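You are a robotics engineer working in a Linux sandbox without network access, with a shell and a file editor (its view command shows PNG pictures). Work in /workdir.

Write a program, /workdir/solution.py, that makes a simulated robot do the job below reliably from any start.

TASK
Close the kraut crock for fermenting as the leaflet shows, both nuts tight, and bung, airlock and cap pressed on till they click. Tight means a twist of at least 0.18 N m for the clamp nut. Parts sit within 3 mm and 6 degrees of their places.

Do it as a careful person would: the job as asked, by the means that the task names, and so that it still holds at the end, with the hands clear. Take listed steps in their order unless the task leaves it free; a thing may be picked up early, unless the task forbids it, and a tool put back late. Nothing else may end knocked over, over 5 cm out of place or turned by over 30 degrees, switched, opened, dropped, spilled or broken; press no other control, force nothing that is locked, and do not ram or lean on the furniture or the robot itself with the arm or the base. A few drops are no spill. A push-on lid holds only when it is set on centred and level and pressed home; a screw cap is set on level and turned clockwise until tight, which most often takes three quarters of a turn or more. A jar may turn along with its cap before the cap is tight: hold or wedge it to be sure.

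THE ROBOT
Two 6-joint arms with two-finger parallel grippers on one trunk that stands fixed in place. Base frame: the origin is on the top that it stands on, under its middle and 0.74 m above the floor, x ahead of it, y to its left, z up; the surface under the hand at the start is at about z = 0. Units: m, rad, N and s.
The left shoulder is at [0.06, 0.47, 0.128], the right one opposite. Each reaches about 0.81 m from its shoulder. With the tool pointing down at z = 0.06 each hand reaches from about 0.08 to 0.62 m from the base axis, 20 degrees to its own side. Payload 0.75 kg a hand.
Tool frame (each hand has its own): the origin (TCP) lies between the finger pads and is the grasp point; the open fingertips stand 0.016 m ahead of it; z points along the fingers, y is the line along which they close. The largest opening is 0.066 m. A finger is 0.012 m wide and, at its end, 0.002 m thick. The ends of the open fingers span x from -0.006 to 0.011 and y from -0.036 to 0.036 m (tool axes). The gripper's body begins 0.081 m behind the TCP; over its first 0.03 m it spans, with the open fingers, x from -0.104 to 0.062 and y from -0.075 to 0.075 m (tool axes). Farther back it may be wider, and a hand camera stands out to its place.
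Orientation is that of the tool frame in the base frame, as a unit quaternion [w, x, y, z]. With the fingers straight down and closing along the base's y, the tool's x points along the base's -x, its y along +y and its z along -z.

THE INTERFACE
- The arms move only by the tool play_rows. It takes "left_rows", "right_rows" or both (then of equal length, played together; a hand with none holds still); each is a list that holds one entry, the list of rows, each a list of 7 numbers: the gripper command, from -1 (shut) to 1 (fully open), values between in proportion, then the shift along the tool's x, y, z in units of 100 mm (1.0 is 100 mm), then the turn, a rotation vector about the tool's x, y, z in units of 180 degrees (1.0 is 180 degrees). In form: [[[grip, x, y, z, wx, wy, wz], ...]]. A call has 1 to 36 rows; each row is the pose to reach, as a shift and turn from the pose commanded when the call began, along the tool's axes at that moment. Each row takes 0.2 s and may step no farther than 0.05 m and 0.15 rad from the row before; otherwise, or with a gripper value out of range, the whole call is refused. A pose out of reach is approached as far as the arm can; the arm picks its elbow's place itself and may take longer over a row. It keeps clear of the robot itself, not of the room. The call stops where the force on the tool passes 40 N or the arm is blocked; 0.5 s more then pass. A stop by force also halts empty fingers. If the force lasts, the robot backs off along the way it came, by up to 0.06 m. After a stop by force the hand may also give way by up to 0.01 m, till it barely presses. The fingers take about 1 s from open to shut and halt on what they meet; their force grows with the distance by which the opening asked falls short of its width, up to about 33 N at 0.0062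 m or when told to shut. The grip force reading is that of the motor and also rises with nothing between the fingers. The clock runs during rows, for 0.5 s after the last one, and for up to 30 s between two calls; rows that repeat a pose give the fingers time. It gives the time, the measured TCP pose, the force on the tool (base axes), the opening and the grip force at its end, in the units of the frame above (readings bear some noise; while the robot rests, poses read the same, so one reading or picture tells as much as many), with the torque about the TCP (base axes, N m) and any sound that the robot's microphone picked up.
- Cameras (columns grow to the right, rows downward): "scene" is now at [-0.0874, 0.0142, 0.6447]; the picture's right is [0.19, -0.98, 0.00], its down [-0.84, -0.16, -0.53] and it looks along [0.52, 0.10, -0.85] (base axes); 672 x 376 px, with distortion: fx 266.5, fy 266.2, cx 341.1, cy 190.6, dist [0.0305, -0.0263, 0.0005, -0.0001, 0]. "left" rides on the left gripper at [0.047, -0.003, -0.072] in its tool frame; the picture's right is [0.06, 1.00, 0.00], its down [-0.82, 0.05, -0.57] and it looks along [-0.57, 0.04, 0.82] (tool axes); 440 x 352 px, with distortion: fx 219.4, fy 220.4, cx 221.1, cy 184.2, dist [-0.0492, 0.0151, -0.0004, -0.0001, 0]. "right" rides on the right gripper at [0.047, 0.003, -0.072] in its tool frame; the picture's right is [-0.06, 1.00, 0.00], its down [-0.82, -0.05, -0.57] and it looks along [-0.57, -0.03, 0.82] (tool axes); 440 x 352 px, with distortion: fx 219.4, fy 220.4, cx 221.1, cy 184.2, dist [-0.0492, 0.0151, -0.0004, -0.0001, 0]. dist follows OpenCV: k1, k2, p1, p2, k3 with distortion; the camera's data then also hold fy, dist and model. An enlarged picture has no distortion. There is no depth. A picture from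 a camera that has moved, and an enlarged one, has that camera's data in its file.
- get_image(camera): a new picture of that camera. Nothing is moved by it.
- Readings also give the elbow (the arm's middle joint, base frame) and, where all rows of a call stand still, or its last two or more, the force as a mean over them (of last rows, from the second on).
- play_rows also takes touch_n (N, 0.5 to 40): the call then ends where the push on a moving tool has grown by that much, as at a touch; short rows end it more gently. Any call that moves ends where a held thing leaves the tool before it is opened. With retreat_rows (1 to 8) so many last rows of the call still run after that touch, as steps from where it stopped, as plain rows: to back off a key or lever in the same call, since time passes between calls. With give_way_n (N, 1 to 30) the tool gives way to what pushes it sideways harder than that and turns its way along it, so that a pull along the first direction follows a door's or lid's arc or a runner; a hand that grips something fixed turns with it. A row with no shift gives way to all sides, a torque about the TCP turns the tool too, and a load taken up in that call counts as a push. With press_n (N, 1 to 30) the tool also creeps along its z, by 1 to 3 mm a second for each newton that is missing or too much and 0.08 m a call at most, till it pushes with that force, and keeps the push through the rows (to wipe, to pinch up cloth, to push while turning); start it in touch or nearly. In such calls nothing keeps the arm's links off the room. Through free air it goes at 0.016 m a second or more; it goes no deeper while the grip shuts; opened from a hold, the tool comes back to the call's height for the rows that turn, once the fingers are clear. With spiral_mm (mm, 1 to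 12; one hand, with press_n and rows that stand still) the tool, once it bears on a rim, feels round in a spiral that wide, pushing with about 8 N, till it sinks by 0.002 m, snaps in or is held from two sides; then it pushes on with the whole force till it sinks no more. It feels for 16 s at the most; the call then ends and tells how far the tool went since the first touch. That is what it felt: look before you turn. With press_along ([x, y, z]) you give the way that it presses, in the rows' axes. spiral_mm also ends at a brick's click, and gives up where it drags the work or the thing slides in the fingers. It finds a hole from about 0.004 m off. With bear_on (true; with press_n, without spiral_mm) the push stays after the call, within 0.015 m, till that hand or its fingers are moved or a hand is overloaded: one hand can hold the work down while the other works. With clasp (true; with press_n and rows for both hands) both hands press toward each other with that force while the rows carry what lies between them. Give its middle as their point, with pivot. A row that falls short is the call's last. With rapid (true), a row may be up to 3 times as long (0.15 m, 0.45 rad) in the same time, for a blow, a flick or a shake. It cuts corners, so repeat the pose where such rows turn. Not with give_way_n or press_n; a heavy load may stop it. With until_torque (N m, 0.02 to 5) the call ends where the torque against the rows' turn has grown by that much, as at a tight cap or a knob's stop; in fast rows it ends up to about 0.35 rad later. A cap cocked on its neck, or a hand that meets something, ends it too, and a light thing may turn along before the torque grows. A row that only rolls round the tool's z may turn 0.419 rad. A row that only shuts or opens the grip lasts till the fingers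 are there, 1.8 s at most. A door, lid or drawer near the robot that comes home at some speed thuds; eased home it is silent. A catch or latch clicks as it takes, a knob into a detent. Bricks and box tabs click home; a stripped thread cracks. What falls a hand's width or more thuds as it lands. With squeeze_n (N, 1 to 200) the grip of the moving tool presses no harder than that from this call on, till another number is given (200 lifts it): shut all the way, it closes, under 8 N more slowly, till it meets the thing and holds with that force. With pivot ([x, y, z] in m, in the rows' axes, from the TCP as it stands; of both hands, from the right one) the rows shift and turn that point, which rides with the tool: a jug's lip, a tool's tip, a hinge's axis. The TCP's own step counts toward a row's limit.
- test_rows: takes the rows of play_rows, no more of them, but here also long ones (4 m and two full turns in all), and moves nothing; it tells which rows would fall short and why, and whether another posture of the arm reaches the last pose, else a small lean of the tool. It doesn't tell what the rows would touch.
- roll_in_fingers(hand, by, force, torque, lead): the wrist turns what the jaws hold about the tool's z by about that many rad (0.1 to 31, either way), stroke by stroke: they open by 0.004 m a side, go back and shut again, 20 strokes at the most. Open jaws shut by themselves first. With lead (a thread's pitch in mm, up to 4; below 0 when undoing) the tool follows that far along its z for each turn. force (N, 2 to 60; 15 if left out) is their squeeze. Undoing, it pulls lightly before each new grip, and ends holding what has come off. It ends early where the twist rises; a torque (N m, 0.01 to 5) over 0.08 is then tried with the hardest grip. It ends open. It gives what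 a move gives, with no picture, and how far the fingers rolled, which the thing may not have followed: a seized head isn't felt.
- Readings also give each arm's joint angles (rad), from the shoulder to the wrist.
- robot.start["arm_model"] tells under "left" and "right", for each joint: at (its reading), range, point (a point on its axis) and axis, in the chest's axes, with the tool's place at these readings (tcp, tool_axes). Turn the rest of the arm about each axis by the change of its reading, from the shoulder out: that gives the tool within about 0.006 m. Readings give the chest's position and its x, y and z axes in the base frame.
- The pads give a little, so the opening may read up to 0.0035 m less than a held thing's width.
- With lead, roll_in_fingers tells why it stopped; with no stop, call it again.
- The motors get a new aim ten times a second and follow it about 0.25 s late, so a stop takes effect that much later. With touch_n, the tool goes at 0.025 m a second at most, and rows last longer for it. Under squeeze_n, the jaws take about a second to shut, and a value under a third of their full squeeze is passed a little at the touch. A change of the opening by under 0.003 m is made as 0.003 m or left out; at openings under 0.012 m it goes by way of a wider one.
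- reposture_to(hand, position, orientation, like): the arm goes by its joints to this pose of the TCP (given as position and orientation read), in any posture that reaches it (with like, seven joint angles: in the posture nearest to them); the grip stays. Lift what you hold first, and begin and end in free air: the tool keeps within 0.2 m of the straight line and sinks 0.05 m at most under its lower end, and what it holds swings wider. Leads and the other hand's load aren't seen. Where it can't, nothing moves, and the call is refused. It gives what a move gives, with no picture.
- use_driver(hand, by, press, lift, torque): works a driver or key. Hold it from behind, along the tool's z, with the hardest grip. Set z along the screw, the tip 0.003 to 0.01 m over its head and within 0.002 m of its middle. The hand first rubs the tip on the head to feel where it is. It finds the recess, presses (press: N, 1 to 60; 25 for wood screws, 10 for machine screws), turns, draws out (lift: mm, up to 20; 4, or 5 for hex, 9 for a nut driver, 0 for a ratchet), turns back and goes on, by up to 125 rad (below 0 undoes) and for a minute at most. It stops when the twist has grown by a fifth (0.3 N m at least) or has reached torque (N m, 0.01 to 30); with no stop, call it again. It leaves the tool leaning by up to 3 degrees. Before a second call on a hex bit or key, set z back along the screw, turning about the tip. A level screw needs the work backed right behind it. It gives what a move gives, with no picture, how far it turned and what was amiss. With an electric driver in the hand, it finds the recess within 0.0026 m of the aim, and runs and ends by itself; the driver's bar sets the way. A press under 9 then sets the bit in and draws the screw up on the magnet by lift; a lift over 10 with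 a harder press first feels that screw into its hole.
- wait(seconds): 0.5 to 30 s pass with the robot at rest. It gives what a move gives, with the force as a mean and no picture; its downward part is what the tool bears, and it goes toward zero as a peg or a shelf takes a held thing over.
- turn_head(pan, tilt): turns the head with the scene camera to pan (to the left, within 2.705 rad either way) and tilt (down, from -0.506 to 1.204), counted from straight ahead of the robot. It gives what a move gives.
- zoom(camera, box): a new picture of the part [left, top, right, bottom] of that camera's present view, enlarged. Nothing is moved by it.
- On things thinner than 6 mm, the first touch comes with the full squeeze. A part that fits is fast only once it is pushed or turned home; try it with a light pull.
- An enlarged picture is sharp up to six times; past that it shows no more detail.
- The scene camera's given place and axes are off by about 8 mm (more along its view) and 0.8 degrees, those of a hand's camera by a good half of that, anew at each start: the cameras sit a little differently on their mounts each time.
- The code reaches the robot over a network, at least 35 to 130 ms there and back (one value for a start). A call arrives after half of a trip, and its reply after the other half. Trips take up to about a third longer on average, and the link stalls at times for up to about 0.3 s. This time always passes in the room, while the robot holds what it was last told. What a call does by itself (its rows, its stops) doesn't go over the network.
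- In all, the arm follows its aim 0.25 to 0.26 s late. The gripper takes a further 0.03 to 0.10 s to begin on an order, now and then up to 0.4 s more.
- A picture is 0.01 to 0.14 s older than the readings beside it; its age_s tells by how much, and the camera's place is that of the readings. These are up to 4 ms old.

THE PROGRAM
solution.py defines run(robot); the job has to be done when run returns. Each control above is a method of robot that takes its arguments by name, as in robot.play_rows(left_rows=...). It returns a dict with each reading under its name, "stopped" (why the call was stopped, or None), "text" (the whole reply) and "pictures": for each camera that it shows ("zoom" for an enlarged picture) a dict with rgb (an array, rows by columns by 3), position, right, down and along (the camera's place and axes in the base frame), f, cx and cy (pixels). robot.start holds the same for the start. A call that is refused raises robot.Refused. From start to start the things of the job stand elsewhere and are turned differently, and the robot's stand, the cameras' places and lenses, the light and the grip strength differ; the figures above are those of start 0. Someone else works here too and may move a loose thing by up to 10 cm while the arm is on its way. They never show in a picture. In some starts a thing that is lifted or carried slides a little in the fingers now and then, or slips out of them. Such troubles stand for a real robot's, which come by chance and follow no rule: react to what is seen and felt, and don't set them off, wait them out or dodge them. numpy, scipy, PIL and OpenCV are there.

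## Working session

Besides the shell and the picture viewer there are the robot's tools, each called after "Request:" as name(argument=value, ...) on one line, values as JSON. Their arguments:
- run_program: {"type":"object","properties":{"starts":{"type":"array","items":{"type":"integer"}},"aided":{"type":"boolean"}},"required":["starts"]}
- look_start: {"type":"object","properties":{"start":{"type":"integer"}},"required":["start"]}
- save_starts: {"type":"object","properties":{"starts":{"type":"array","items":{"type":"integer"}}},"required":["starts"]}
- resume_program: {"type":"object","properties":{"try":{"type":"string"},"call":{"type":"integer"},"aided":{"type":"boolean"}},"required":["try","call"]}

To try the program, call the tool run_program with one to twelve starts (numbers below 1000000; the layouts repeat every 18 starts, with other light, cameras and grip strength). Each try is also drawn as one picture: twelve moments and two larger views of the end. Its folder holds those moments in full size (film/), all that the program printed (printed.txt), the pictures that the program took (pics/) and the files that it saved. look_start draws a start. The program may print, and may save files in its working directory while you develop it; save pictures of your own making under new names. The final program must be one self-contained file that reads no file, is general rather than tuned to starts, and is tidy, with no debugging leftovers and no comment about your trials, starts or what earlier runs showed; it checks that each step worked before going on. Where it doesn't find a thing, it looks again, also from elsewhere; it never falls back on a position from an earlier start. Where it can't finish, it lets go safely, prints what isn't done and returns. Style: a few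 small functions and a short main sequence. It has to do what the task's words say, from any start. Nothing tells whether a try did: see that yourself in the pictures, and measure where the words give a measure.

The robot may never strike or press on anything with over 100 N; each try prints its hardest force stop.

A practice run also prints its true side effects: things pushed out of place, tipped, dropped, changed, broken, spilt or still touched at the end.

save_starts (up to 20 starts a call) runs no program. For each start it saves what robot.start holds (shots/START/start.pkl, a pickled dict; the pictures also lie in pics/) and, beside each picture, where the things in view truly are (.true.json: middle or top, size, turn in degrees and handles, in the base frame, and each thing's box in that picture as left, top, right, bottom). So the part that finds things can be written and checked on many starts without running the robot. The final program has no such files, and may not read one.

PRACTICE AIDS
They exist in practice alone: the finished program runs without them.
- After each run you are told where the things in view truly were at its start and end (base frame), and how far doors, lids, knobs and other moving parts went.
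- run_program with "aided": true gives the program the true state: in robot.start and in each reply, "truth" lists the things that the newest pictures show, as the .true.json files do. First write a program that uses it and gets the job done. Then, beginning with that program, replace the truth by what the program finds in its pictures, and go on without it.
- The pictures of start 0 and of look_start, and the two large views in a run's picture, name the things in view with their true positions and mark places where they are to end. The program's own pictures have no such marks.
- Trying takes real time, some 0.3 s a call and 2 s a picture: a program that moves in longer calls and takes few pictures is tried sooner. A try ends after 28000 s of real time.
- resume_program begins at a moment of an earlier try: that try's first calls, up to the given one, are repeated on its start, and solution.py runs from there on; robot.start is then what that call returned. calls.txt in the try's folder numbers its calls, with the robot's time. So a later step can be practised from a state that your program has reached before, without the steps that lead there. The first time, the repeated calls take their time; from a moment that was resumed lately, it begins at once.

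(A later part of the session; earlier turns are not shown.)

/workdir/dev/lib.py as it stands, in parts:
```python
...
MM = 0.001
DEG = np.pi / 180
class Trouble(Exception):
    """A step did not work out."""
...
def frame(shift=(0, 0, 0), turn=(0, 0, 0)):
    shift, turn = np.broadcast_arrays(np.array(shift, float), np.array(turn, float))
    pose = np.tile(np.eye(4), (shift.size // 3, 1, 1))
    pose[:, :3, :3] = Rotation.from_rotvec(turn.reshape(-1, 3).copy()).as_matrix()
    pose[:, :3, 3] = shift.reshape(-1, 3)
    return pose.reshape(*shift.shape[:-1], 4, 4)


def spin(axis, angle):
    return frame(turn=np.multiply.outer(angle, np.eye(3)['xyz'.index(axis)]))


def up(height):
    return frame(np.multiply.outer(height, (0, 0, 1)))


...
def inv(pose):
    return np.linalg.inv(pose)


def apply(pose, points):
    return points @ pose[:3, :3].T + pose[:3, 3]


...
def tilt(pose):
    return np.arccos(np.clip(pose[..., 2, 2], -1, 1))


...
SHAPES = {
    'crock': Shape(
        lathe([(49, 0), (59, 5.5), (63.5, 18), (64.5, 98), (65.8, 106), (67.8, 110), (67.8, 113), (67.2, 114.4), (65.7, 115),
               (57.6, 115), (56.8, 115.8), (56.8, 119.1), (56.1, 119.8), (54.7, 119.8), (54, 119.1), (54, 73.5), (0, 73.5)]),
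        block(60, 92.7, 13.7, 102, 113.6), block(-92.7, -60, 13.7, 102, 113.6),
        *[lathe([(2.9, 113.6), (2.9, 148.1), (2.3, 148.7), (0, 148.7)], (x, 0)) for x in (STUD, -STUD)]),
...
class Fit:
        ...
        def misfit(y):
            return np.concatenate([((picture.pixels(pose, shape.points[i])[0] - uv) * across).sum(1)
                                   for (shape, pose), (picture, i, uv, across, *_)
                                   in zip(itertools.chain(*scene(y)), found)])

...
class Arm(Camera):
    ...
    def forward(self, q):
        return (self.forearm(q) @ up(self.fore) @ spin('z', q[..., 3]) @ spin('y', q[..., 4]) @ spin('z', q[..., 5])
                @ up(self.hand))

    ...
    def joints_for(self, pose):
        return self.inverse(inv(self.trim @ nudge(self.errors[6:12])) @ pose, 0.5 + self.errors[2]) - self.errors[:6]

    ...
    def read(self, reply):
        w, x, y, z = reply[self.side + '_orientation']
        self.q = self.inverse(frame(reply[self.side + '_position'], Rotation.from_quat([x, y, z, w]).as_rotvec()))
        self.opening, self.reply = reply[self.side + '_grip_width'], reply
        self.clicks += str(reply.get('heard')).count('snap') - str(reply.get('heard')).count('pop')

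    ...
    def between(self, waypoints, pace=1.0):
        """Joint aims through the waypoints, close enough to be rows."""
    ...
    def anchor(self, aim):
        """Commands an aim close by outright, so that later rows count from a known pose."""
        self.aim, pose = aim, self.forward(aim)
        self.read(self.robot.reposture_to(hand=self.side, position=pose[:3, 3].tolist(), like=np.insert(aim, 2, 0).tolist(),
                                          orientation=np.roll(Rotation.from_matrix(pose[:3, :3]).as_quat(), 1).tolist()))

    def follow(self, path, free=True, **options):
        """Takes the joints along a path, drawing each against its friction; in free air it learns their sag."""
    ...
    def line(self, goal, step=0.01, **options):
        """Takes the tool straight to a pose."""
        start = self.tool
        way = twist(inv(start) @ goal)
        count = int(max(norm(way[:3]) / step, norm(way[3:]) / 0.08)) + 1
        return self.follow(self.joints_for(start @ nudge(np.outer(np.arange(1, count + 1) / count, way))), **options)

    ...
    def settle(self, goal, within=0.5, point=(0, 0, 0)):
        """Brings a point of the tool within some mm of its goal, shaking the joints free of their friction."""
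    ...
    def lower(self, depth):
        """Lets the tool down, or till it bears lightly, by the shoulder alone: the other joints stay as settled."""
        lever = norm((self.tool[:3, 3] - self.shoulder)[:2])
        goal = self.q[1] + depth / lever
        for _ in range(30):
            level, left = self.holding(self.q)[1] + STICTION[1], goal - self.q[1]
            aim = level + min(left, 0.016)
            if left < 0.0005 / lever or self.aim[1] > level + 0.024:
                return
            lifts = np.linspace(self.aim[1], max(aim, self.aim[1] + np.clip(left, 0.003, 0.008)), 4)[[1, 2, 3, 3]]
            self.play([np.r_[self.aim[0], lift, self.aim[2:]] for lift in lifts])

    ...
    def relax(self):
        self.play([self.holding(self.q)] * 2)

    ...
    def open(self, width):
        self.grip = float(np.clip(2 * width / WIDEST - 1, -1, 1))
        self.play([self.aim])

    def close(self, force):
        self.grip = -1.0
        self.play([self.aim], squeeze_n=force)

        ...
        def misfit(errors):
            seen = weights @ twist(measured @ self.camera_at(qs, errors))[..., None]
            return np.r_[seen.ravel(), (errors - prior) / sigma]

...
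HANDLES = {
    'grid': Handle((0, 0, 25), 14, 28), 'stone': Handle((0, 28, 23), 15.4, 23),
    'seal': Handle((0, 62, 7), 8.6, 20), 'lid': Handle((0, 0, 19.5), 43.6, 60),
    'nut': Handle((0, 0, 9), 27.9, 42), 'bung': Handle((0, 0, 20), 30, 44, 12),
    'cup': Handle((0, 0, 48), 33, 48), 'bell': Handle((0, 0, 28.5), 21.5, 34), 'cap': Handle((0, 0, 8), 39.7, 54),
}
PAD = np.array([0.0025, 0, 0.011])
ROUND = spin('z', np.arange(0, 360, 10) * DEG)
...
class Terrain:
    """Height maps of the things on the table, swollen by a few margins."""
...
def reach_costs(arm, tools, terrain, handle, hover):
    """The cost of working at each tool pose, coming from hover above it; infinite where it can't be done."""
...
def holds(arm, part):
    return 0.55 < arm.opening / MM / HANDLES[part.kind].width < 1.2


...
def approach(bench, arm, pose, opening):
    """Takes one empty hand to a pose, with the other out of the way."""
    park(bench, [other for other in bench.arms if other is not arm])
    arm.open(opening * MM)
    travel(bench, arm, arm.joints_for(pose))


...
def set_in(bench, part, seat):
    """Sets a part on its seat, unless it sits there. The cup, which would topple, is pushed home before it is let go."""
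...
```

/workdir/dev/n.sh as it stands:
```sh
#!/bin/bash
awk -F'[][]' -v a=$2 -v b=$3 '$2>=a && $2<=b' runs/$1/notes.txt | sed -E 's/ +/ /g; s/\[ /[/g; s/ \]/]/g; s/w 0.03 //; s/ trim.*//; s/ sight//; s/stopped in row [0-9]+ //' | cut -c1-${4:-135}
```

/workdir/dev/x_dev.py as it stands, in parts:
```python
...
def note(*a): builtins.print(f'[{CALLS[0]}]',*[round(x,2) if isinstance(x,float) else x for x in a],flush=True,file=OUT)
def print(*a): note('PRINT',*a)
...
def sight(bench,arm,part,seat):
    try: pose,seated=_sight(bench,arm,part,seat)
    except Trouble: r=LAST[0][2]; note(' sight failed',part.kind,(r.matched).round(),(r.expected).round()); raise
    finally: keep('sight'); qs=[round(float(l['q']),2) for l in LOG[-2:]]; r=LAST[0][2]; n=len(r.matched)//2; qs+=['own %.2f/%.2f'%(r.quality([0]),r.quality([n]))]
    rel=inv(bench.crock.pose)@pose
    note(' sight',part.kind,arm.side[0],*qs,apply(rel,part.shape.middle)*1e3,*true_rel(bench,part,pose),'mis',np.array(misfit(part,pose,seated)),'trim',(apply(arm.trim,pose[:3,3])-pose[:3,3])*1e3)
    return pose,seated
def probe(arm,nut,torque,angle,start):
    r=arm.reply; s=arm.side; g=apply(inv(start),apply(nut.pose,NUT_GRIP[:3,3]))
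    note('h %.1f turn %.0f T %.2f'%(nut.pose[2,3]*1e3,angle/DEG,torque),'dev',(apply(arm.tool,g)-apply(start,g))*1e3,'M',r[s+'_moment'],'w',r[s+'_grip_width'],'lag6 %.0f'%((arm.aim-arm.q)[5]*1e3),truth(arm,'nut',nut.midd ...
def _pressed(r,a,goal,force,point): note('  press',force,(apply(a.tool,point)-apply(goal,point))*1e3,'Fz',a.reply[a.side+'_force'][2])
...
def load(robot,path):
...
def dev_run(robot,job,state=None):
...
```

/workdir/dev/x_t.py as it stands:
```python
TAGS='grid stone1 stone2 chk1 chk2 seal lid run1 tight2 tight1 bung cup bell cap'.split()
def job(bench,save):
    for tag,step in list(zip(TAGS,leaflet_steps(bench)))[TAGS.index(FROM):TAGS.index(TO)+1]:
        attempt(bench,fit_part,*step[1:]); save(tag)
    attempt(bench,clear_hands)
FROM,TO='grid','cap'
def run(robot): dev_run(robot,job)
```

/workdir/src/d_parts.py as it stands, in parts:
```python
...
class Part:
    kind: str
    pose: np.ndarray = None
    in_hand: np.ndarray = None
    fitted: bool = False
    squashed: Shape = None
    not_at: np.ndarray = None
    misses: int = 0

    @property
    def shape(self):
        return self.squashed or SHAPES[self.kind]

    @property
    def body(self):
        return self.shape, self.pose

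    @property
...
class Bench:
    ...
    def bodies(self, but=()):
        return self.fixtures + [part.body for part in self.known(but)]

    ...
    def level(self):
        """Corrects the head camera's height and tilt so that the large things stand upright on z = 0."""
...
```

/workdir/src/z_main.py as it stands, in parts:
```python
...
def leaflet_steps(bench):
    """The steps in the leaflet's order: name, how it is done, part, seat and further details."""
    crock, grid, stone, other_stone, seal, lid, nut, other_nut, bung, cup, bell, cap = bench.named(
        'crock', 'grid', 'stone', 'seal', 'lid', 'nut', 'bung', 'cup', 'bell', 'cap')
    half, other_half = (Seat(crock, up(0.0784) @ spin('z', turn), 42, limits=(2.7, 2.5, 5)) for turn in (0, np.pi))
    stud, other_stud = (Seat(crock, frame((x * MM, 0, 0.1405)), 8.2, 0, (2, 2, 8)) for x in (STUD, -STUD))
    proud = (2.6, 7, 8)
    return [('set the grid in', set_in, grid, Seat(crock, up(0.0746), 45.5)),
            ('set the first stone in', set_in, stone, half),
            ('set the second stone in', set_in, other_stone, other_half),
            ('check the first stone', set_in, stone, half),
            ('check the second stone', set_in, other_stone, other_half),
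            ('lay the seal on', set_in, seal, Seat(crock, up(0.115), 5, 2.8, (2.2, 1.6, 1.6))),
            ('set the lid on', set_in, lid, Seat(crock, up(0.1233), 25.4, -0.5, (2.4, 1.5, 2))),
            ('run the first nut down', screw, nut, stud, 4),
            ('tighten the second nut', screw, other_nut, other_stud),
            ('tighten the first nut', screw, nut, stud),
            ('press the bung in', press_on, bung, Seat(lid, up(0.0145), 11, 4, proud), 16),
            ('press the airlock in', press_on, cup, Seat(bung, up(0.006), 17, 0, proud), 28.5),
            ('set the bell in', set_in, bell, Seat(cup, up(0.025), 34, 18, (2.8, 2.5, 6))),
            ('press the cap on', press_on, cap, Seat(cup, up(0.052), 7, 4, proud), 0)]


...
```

```bash
cd /workdir
cat > tmp/pk.py <<'EOF'
import sys,re,glob,numpy as np
np.set_printoptions(suppress=True,precision=1,linewidth=200)
R={}
for f in glob.glob(f'/workdir/runs/{sys.argv[1]}_start*/notes.txt'):
    for m in re.finditer(r'picked (\w+) (\w+) cost \S+ lean (\d+) w (\S+) \[(.*?)\]',open(f).read()):
        R.setdefault(m[1],[]).append([float(m[4])]+[float(x) for x in m[5].split()][:5])
for k,v in R.items(): v=np.array(v); print(k,len(v),'w',v[:,0].min(),v[:,0].max(),'mean',v[:,1:].mean(0),'sd',v[:,1:].std(0),'z',np.percentile(v[:,3],[0,10,50,90,100]))
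EOF
python3 tmp/pk.py 034
```

```text
grid 14 w 12.3 12.6 mean [ 0.3  0.1  1.3 -0.1 -0.2] sd [0.7 0.9 1.1 0.5 0.3] z [0.2 0.3 0.9 2.3 4.7]
stone 37 w 14.6 15.0 mean [-0.1  0.1  0.6  0.1  0.1] sd [0.8 1.  1.  0.8 0.8] z [-1.2 -0.7  0.7  1.8  2.8]
seal 18 w 7.0 8.1 mean [-0.6  0.3  0.9  0.1 -0.2] sd [1.9 0.7 1.  0.4 0.5] z [-0.7 -0.3  0.9  1.7  3.7]
lid 14 w 42.9 43.4 mean [ 0.3  0.1  0.5 -0.2 -0.1] sd [0.6 0.5 0.6 0.4 0.4] z [-0.6 -0.3  0.5  1.1  1.6]
nut 17 w 26.4 26.9 mean [ 0.3  0.2  0.4  0.2 -0.4] sd [0.8 0.8 0.8 0.7 0.9] z [-0.9 -0.5  0.5  1.3  1.7]
bung 13 w 26.2 26.7 mean [ 0.4 -0.4  2.4 -0.  -1.7] sd [1.6 1.7 1.8 3.1 2. ] z [0.3 0.6 2.3 3.7 7. ]
cup 10 w 31.6 31.9 mean [-0.7 -0.6 -0.8 -0.2 -0.1] sd [2.  0.7 1.1 0.8 0.5] z [-2.4 -1.9 -1.1  0.5  1.4]
bell 12 w 20.8 21.1 mean [ 0.6 -0.   1.3  0.3 -1. ] sd [1.3 1.5 1.9 2.1 1.8] z [-1.  -0.8  0.8  3.8  4.5]
cap 11 w 38.6 39.0 mean [ 0.   0.9  0.6  0.5 -0.4] sd [0.9 1.2 1.1 0.7 0.8] z [-1.1 -1.   0.7  1.6  3.2]
```

```bash
cd /workdir; cat > src/i_nuts.py <<'EOF'
# ---------------------------------------------------------------- the nuts

TURN = 2 * np.pi
FREE_TURNS, NUT_SEATED = 5.8, 134.7
TIGHT, WRIST_DRAG = 0.18, 0.05
NUT_GRIP = up(0.0105)


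def reach_nut(bench, nut, seat, wanted):
    """Takes a hand over the nut. Gives it and the tool poses (nut's frame) of its best clockwise stroke, up to a length."""
    nut.pose = seat.pose @ up(nut.pose[2, 3] - seat.pose[2, 3])
    terrain, leans = Terrain(bench.bodies([nut])), np.arange(-45, 46, 5) * DEG
    pads = PAD * np.where(leans[:, None] == 0, (0, 1, 1), 1)
    tools = ROUND[::-1, None] @ NUT_GRIP @ spin('y', np.pi - leans) @ frame(-pads)
    costs = np.array([reach_costs(arm, nut.pose @ tools, terrain, HANDLES['nut'], 0.02) for arm in bench.arms])
    windows = (np.arange(36)[:, None] + np.arange(wanted // 10 + 1)) % 36
    extra = np.minimum(costs - 3 * leans ** 2, 9)[:, windows]
    lengths = (extra < max(1.2, extra[:, :, :4].max(2).min() + 0.3)).cumprod(2).sum(2)
    if extra[:, :, :4].max(2).min() > 8:
        raise Trouble('no room to turn the nut')
    merits = (lengths - 1) * np.exp(-abs(leans) / 0.35 - 0.3 * extra[:, :, :4].mean(2))
    side, first, lean = np.unravel_index(merits.argmax(), merits.shape)
    arm, stroke = bench.arms[side], tools[windows[first, :lengths[side, first, lean]], lean]
    note('stroke', arm.side, len(stroke), 180 - tilt(stroke[0]) / DEG)
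    approach(bench, arm, up(0.02) @ nut.pose @ stroke[0], HANDLES['nut'].opening)
    return arm, stroke


def upright(tool):
    return tilt(tool) > np.pi - 0.06


def sweep(arm, axis, angle, rise=0.0, **options):
    """Turns the hand about an upright axis; an upright hand only rolls. Gives the torque that the wrist then feels."""
    shares = np.linspace(0, 1, int(abs(angle) / 0.17) + 2)
    path = arm.joints_for(axis @ up(shares * rise) @ spin('z', shares * angle) @ inv(axis) @ arm.tool)
    if upright(arm.tool):
        path = arm.q + np.outer(shares, -angle * np.eye(6)[5])
    done = arm.follow(arm.between([*path, path[-1], path[-1]], 1.1), free=False, **options)
    return -arm.forward(arm.q)[:3, 2] @ arm.reply[arm.side + '_moment'] if done else np.inf


def find_nut(bench, arm, nut, seat):
    """Measures how high the nut stands over its seat at the foot of the stud (mm)."""
    pose, seated = sight(bench, arm, nut, seat)
    aside, above, turned = misfit(nut, pose, seated)
    if aside > 2.5 or turned > 10:
        if above > -1.5 and nut.pose[2, 3] > seated[2, 3] - 1.5 * MM:
            nut.pose, nut.fitted, nut.turns = pose, False, 0
            raise Trouble('the nut is not on its stud')
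        above = (nut.pose[2, 3] - seated[2, 3]) / MM
    nut.pose = seated @ up(above * MM)
    return nut.pose[2, 3] / MM - NUT_SEATED


def turn_nut(arm, nut, stroke, angles, **options):
    """Grips the nut, turns it clockwise by one angle after another, and lets go. Gives the torques felt."""
    start = nut.pose @ stroke[0]
    arm.settle(start, 0.6, (inv(stroke[0]) @ NUT_GRIP)[:3, 3])
    arm.close(200)
    if not holds(arm, nut):
        raise Trouble('missed the nut')
    torques = [sweep(arm, nut.pose, -angle, -angle / TURN * MM, **options) for angle in angles]
    turn = inv(nut.pose) @ arm.tool @ inv(start) @ nut.pose
    angle = (0.3 - np.arctan2(turn[1, 0], turn[0, 0])) % TURN - 0.3
    probe(arm, nut, torques, angle, start)
    nut.turns += max(angle, 0.1) / TURN
    arm.relax()
    arm.open(HANDLES['nut'].opening * MM)
    arm.line(up(0.004 if upright(start) else 0.01) @ arm.tool)
    if np.isinf(torques).any():
        arm.anchor(arm.aim)
    sweep(arm, nut.pose, angle)
    return torques


def run_down(bench, nut, seat):
    """Sets a nut on its stud and turns it down until it is just clear of the lid, which so stays level."""
    if not nut.fitted:
        set_in(bench, nut, seat)
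    arm, stroke = reach_nut(bench, nut, seat, 310)
    for _ in range(90):
        left = max(FREE_TURNS - nut.turns, find_nut(bench, arm, nut, seat) - 1.8)
        if left < 0.03 or nut.turns > 10:
            break
        turn_nut(arm, nut, stroke, [min(left * TURN, (len(stroke) - 1) * 10 * DEG)], until_torque=0.3)
    arm.line(up(0.02) @ arm.tool)
    if left > 0.5:
        nut.turns = 3
        raise Trouble('the nut does not go down')


def tighten(bench, nut, seat, least):
    """Gives a nut short twists, at least so many, until it has held out against three of them."""
    arm, stroke = reach_nut(bench, nut, seat, 30)
    held_out = 0
    for count in range(1, 31):
        find_nut(bench, arm, nut, seat)
        torques = turn_nut(arm, nut, stroke, [7 * DEG] * 3)
        held_out += np.mean(torques[1:]) > WRIST_DRAG - TIGHT * stroke[0, 2, 2]
        if held_out >= 3 and count >= least:
            break
    arm.line(up(0.02) @ arm.tool)
    if held_out < 3:
        raise Trouble('the nut does not get tight')


EOF
python3 - <<'EOF'
def sub(path, old, new, count=1):
    s=open(path).read()
    assert old in s, (path, old)
    open(path,'w').write(s.replace(old,new,count))
sub('/workdir/src/z_main.py',"""            ('run the first nut down', screw, nut, stud, 4),
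            ('tighten the second nut', screw, other_nut, other_stud),
            ('tighten the first nut', screw, nut, stud),
""","""            ('run the first nut down', run_down, nut, stud),
            ('run the second nut down', run_down, other_nut, other_stud),
            ('tighten the second nut', tighten, other_nut, other_stud, 6),
            ('tighten the first nut', tighten, nut, stud, 6),
            ('check the second nut', tighten, other_nut, other_stud, 3),
""")
sub('/workdir/src/d_parts.py',"    misses: int = 0\n","    misses: int = 0\n    turns: float = 0\n")
sub('/workdir/dev/x_t.py',"run1 tight2 tight1 bung","run1 run2 tight2 tight1 again2 bung")
sub('/workdir/dev/x_dev.py',"""T %.2f'%(nut.pose[2,3]*1e3,angle/DEG,torque)""","""T %s'%(nut.pose[2,3]*1e3,angle/DEG,','.join('%.2f'%t for t in torque))""")
EOF
cat > dev/res.sh <<'EOF'
#!/bin/bash
# res.sh 034_start1 statetag FROM TO : build for resuming; prints the call number
cd /workdir; echo "FROM,TO='$3','$4'
def run(robot): dev_run(robot,job,'/workdir/runs/$1/state_$2.pkl')" > tmp/x_r.py
python3 build.py dev/x_dev.py dev/x_t.py tmp/x_r.py $5; grep "saved $2 " runs/$1/notes.txt
EOF
chmod +x dev/res.sh; dev/res.sh 034_start1 lid run1 again2
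```

```text
[393] == saved lid 573 s cpu 96
```

Request:
resume_program(try="034_start1", call=393, aided=true)

```text
start 1: the program ran to its end; ended at 2797 s after 1138 calls; force stops 0; side effects: none; picture: runs/036_start1/film.png
truly, at the start (base frame, m): kraut crock middle [0.461, 0.095, 0.075], turned 88.0 degrees; pressing grid middle [0.232, 0.26, 0.019], turned 97.0 degrees; weight stone middle [0.35, 0.167, 0.016], turned -88.0 degrees; weight stone middle [0.422, 0.331, 0.016], turned 18.0 degrees; rubber seal middle [0.333, 0.573, 0.004], turned -20.0 degrees; crock lid middle [0.472, -0.156, 0.013], turned 90.0 degrees; airlock bell middle [0.345, -0.22, 0.015], turned -108.0 degrees; clamp nut middle [0.568, 0.203, 0.008], turned -91.0 degrees; clamp nut middle [0.153, 0.05, 0.008], turned 45.0 degrees; rubber bung middle [0.245, 0.108, 0.012], turned 124.0 degrees; airlock cup middle [0.308, -0.149, 0.017], turned 40.0 degrees; dust cap middle [0.187, -0.159, 0.006], turned 2.0 degrees; airlock holder middle [0.285, -0.02, 0.012], turned -90.0 degrees
truly, at the end (base frame, m): kraut crock middle [0.453, 0.096, 0.075], turned 82.0 degrees; pressing grid middle [0.455, 0.095, 0.094], turned 90.0 degrees; weight stone middle [0.426, 0.102, 0.094], turned 80.0 degrees; weight stone middle [0.485, 0.093, 0.094], turned -98.0 degrees; rubber seal middle [0.454, 0.096, 0.119], turned -20.0 degrees; crock lid middle [0.453, 0.096, 0.136], turned -98.0 degrees; airlock bell middle [0.345, -0.22, 0.015], turned -108.0 degrees; clamp nut middle [0.442, 0.017, 0.142], turned -174.0 degrees; clamp nut middle [0.465, 0.175, 0.142], turned 44.0 degrees; rubber bung middle [0.245, 0.108, 0.012], turned 124.0 degrees; airlock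 cup middle [0.308, -0.149, 0.017], turned 40.0 degrees; dust cap middle [0.187, -0.159, 0.006], turned 2.0 degrees
```

```bash
cd /workdir; cat > dev/nut.sh <<'EOF'
#!/bin/bash
for r in "$@"; do echo == $r; grep -E ' h [0-9]|stroke|PRINT|EXC' /workdir/runs/$r/notes.txt | sed -E 's/\[[0-9]+\] h ([0-9.]+) turn (-?[0-9]+) T (\S+) dev \[ *(\S+) +(\S+) +([-0-9.]+) *\].*\], (-?[0-9]+), .*/\1|\2|\3|z\6|y\7/; s/\[[0-9]+\] h ([0-9.]+) turn (-?[0-9]+) T (\S+) dev \[ *(\S+) +(\S+) +([-0-9.]+) *\].*/\1|\2|\3|z\6/; s/^1//; s/0\./\./g; s/^(\[[0-9]+\] stroke)/\n\1/' | tr '\n' ' ' | sed 's/\[[0-9]*\] stroke/\n&/g' | cut -c1-${W:-900}; echo; done
EOF
chmod +x dev/nut.sh; dev/nut.sh 036_start1; python3 tmp/nu4.py 036_start1
```

```text
== 036_start1
 
[437] stroke left 32 .0 4.5|310|.08|z-.5|y145 4.5|310|.04|z-.5|y-164 39.9|310|.06|z-.9|y-112 38.9|310|.06|z-1.1|y-60 38.0|310|.08|z-1.|y-8 36.9|310|.08|z-1.2|y42 36.2|228|.06|z-1.1|y175  
[642] stroke left 9 3.0 41.0|80|.03|z.7|y179 41.0|80|-.07|z.4|y97 4.9|80|.11|z-1.1|y16 4.6|79|.04|z.2|y-63 4.2|80|-.01|z-.4|y-144 4.2|80|.03|z1.|y137 4.0|79|.05|z-.8|y56 39.5|80|-.13|z-.5|y-24 39.3|79|.06|z-2.7|y-104 39.0|80|-.00|z.7|y176 38.8|80|.00|z.3|y96 38.8|79|.06|z-.3|y16 38.6|80|-.00|z.5|y-63 38.1|80|-.02|z-.4|y-144 37.8|80|.09|z.1|y135 38.0|80|-.03|z-.4|y55 37.6|80|.05|z-.|y-24 37.5|79|.06|z.3|y-103 37.1|79|-.05|z.2|y177 37.1|80|-.07|z.2|y97 36.9|80|-.05|z.1|y18 36.7|80|.05|z-1.1|y-62 36.3|80|.01|z-1.|y-142 36.2|80|-.06|z.3|y139 36.0|80|-.07|z.6|y58 35.7|80|.03|z.1|y-21 35.4|12|-.18|z-.8|y-34  
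[1054] stroke left 4 2.0 35.4|21|.02,-.03,-.07|z1.3|y-55 35.3|22|-.04,-.05,-.02|z3.3|y-77 35.3|22|-.02,.01,-.03|z1.4|y-99 35.3|21|-.08,-.07,-.06|z-.8|y-120 35.1|21|-.02,.04,.05|z1.4|y-141 35.5|19|.17,.27,.16|z-.1|y-152 35.3|20|.17,.14,.16|z.4|y-154 35.2|19|.23,.19,.16|z.|y-158 35.5|19|.29,.25,.11|z.4|y-160 35.3|18|.30,.20,.17|z-.|y-162 35.2|19|.25,.26,.17|z2.3|y-163 35.2|19|.23,.26,.13|z.7|y-164 35.3|19|.24,.24,.13|z.2|y-165 35.4|19|.27,.28,.15|z-.2|y-167 35.1|19|.21,.26,.22|z.5|y-167 35.0|20|.25,.28,.25|z-.3|y-169 35.3|19|.29,.19,.22|z-.2|y-170 35.4|19|.20,.23,.21|z-.3|y-172  
[1331] stroke left 4 .0 35.3|21|.03,.09,.04|z.5|y147 35.0|21|.07,.09,.09|z.1|y126 35.3|21|.09,.13,.08|z1.3|y106 35.3|20|.09,.09,.14|z-.9|y85 35.1|20|.15,.18,.22|z-.8|y66 34.8|19|.23,.27,.33|z-.4|y47 34.7|19|.30,.22,.31|z-.3|y45 34.7|19|.34,.23,.32|z.|y44  
[1463] stroke left 4 2.0 35.3|19|.25,.22,.23|z-.3|y-172 35.5|18|.26,.21,.22|z-.6|y-173 35.4|19|.27,.28,.24|z.8|y-173 35.6|18|.26,.21,.27|z.1|y-174 

036_start1 1 total 2202 y0 5 | 0:48.3 308:47.7 617:46.7 925:45.7 1234:45.3 1542:44.3 1852:43.3 2079:42.7 2181:42.3
036_start1 -1 total 2225 y0 -190 | 0:48.3 242:47.7 400:47.3 561:46.7 721:46.3 961:45.7 1121:45.3 1282:44.7 1440:44.3 1678:43.7 1838:43.3 1998:42.7 2153:42.3
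```

```bash
cd /workdir; python3 - <<'EOF'
def sub(path, old, new, count=1):
    s=open(path).read()
    assert old in s, (path, old)
    open(path,'w').write(s.replace(old,new,count))
f='/workdir/src/i_nuts.py'
sub(f,"FREE_TURNS, NUT_SEATED = 5.8, 134.7","FREE_TURNS, ALL_TURNS, NUT_SEATED = 5.9, 6.35, 134.7")
sub(f,'''def tighten(bench, nut, seat, least):
    """Gives a nut short twists, at least so many, until it has held out against three of them."""''','''def tighten(bench, nut, seat):
    """Gives a nut short twists, more than its thread can take, until it has held out against three of them."""''')
sub(f,"""    for count in range(1, 31):
        find_nut(bench, arm, nut, seat)
        torques = turn_nut(arm, nut, stroke, [7 * DEG] * 3)
        held_out += np.mean(torques[1:]) > WRIST_DRAG - TIGHT * stroke[0, 2, 2]
        if held_out >= 3 and count >= least:
""","""    for _ in range(30):
        find_nut(bench, arm, nut, seat)
        held_out += np.mean(turn_nut(arm, nut, stroke, [8 * DEG] * 2)) > WRIST_DRAG - TIGHT * stroke[0, 2, 2]
        if held_out >= 3 and nut.turns > ALL_TURNS:
""")
f='/workdir/src/z_main.py'
sub(f,"other_stud, 6)","other_stud)"); sub(f,"stud, 6)","stud)"); sub(f,"other_stud, 3)","other_stud)")
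EOF
dev/n.sh 034_start4 160 255 150; python3 - <<'EOF'
import sys; sys.path.insert(0,'/workdir/dev')
from util import *
for e in pickle.load(open('/workdir/runs/034_start4/log.pkl','rb'))['log']:
    if 170<e['call']<225 and e['kinds'][0]=='stone': print(e['call'],e['tag'],'%.2f'%e['q'],(apply(e['poses'][0],SHAPES['stone'].middle)*1e3).round(),round(tilt(e['poses'][0])/DEG),[t['centre'] for t in e['truth'] if 'stone' in t['name']])
EOF
```

```text
[170] stone l 0.73 0.86 own 0.74/0.82 [-0.4 29.8 94.] true [-0.8 28.8 94.] 0 mis [0.5 0.4 0.4]
[170] == saved stone1 258 s cpu 40
[182] PRINT trying again: the stone is not where it was
[206] PRINT trying again: missed the stone
[223] stone l 0.81 0.75 own 0.62/0.17 [-1.1 -31.2 92.] true [-0.8 28.8 94.] 0 mis [2. -1.5 2.1]
[223] == saved stone2 309 s cpu 50
[238] stone l 0.67 0.79 own 0.76/0.89 [-0.7 29.7 93.9] true [-0.8 28.8 94.] 0 mis [0.8 0.3 0.4]
[238] == saved chk1 327 s cpu 54
[253] stone l 0.8 0.73 own 0.48/0.17 [-0.6 -31.1 92.] true [-0.8 28.8 94.] 0 mis [1.7 -1.5 2.]
[253] == saved chk2 347 s cpu 58
182 m 0.30 [489.  87.  15.] 0 [[0.319, 0.023, 0.094], [0.502, 0.06, 0.016]]
192 m 0.22 [637. 714.  15.] 0 [[0.319, 0.023, 0.094], [0.502, 0.06, 0.016]]
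193 m 0.22 [653. 730.  15.] 0 [[0.319, 0.023, 0.094], [0.502, 0.06, 0.016]]
194 m 0.47 [322.  88.  93.] 0 [[0.319, 0.023, 0.094], [0.502, 0.06, 0.016]]
194 m 0.46 [319.  86.  99.] 3 [[0.319, 0.023, 0.094], [0.502, 0.06, 0.016]]
198 m 0.42 [331.  91.  94.] 1 [[0.319, 0.023, 0.094], [0.502, 0.06, 0.016]]
223 sight 0.81 [333.  91.  92.] 3 [[0.319, 0.023, 0.094], [0.502, 0.06, 0.016]]
223 sight 0.75 [334.  91.  91.] 3 [[0.319, 0.023, 0.094], [0.502, 0.06, 0.016]]
```

```bash
cd /workdir && wc -l src/*.py dev/*.py && cat build.py
```

```text
    80 src/a_geometry.py
   117 src/b_shapes.py
   207 src/c_vision.py
   267 src/d_parts.py
   259 src/e_arm.py
   201 src/f_plan.py
   134 src/g_handling.py
   224 src/h_fitting.py
   106 src/i_nuts.py
   121 src/z_main.py
    18 dev/arm0.py
    27 dev/base0.py
    58 dev/geo.py
    22 dev/kin0.py
  1717 dev/lib.py
     8 dev/mv.py
    38 dev/shapes_p.py
    35 dev/util.py
    16 dev/v.py
   101 dev/v0.py
    22 dev/view.py
    25 dev/x_collect.py
   101 dev/x_dev.py
    25 dev/x_e.py
    16 dev/x_find.py
     7 dev/x_job.py
     7 dev/x_t.py
  3959 total
import sys,glob
src=''.join(open(f).read() for f in sorted(glob.glob('/workdir/src/[a-z]_*.py')))
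open('/workdir/dev/lib.py','w').write(src)
open('/workdir/solution.py','w').write(src+''.join('\n\n'+open(f).read() for f in sys.argv[1:]))
```

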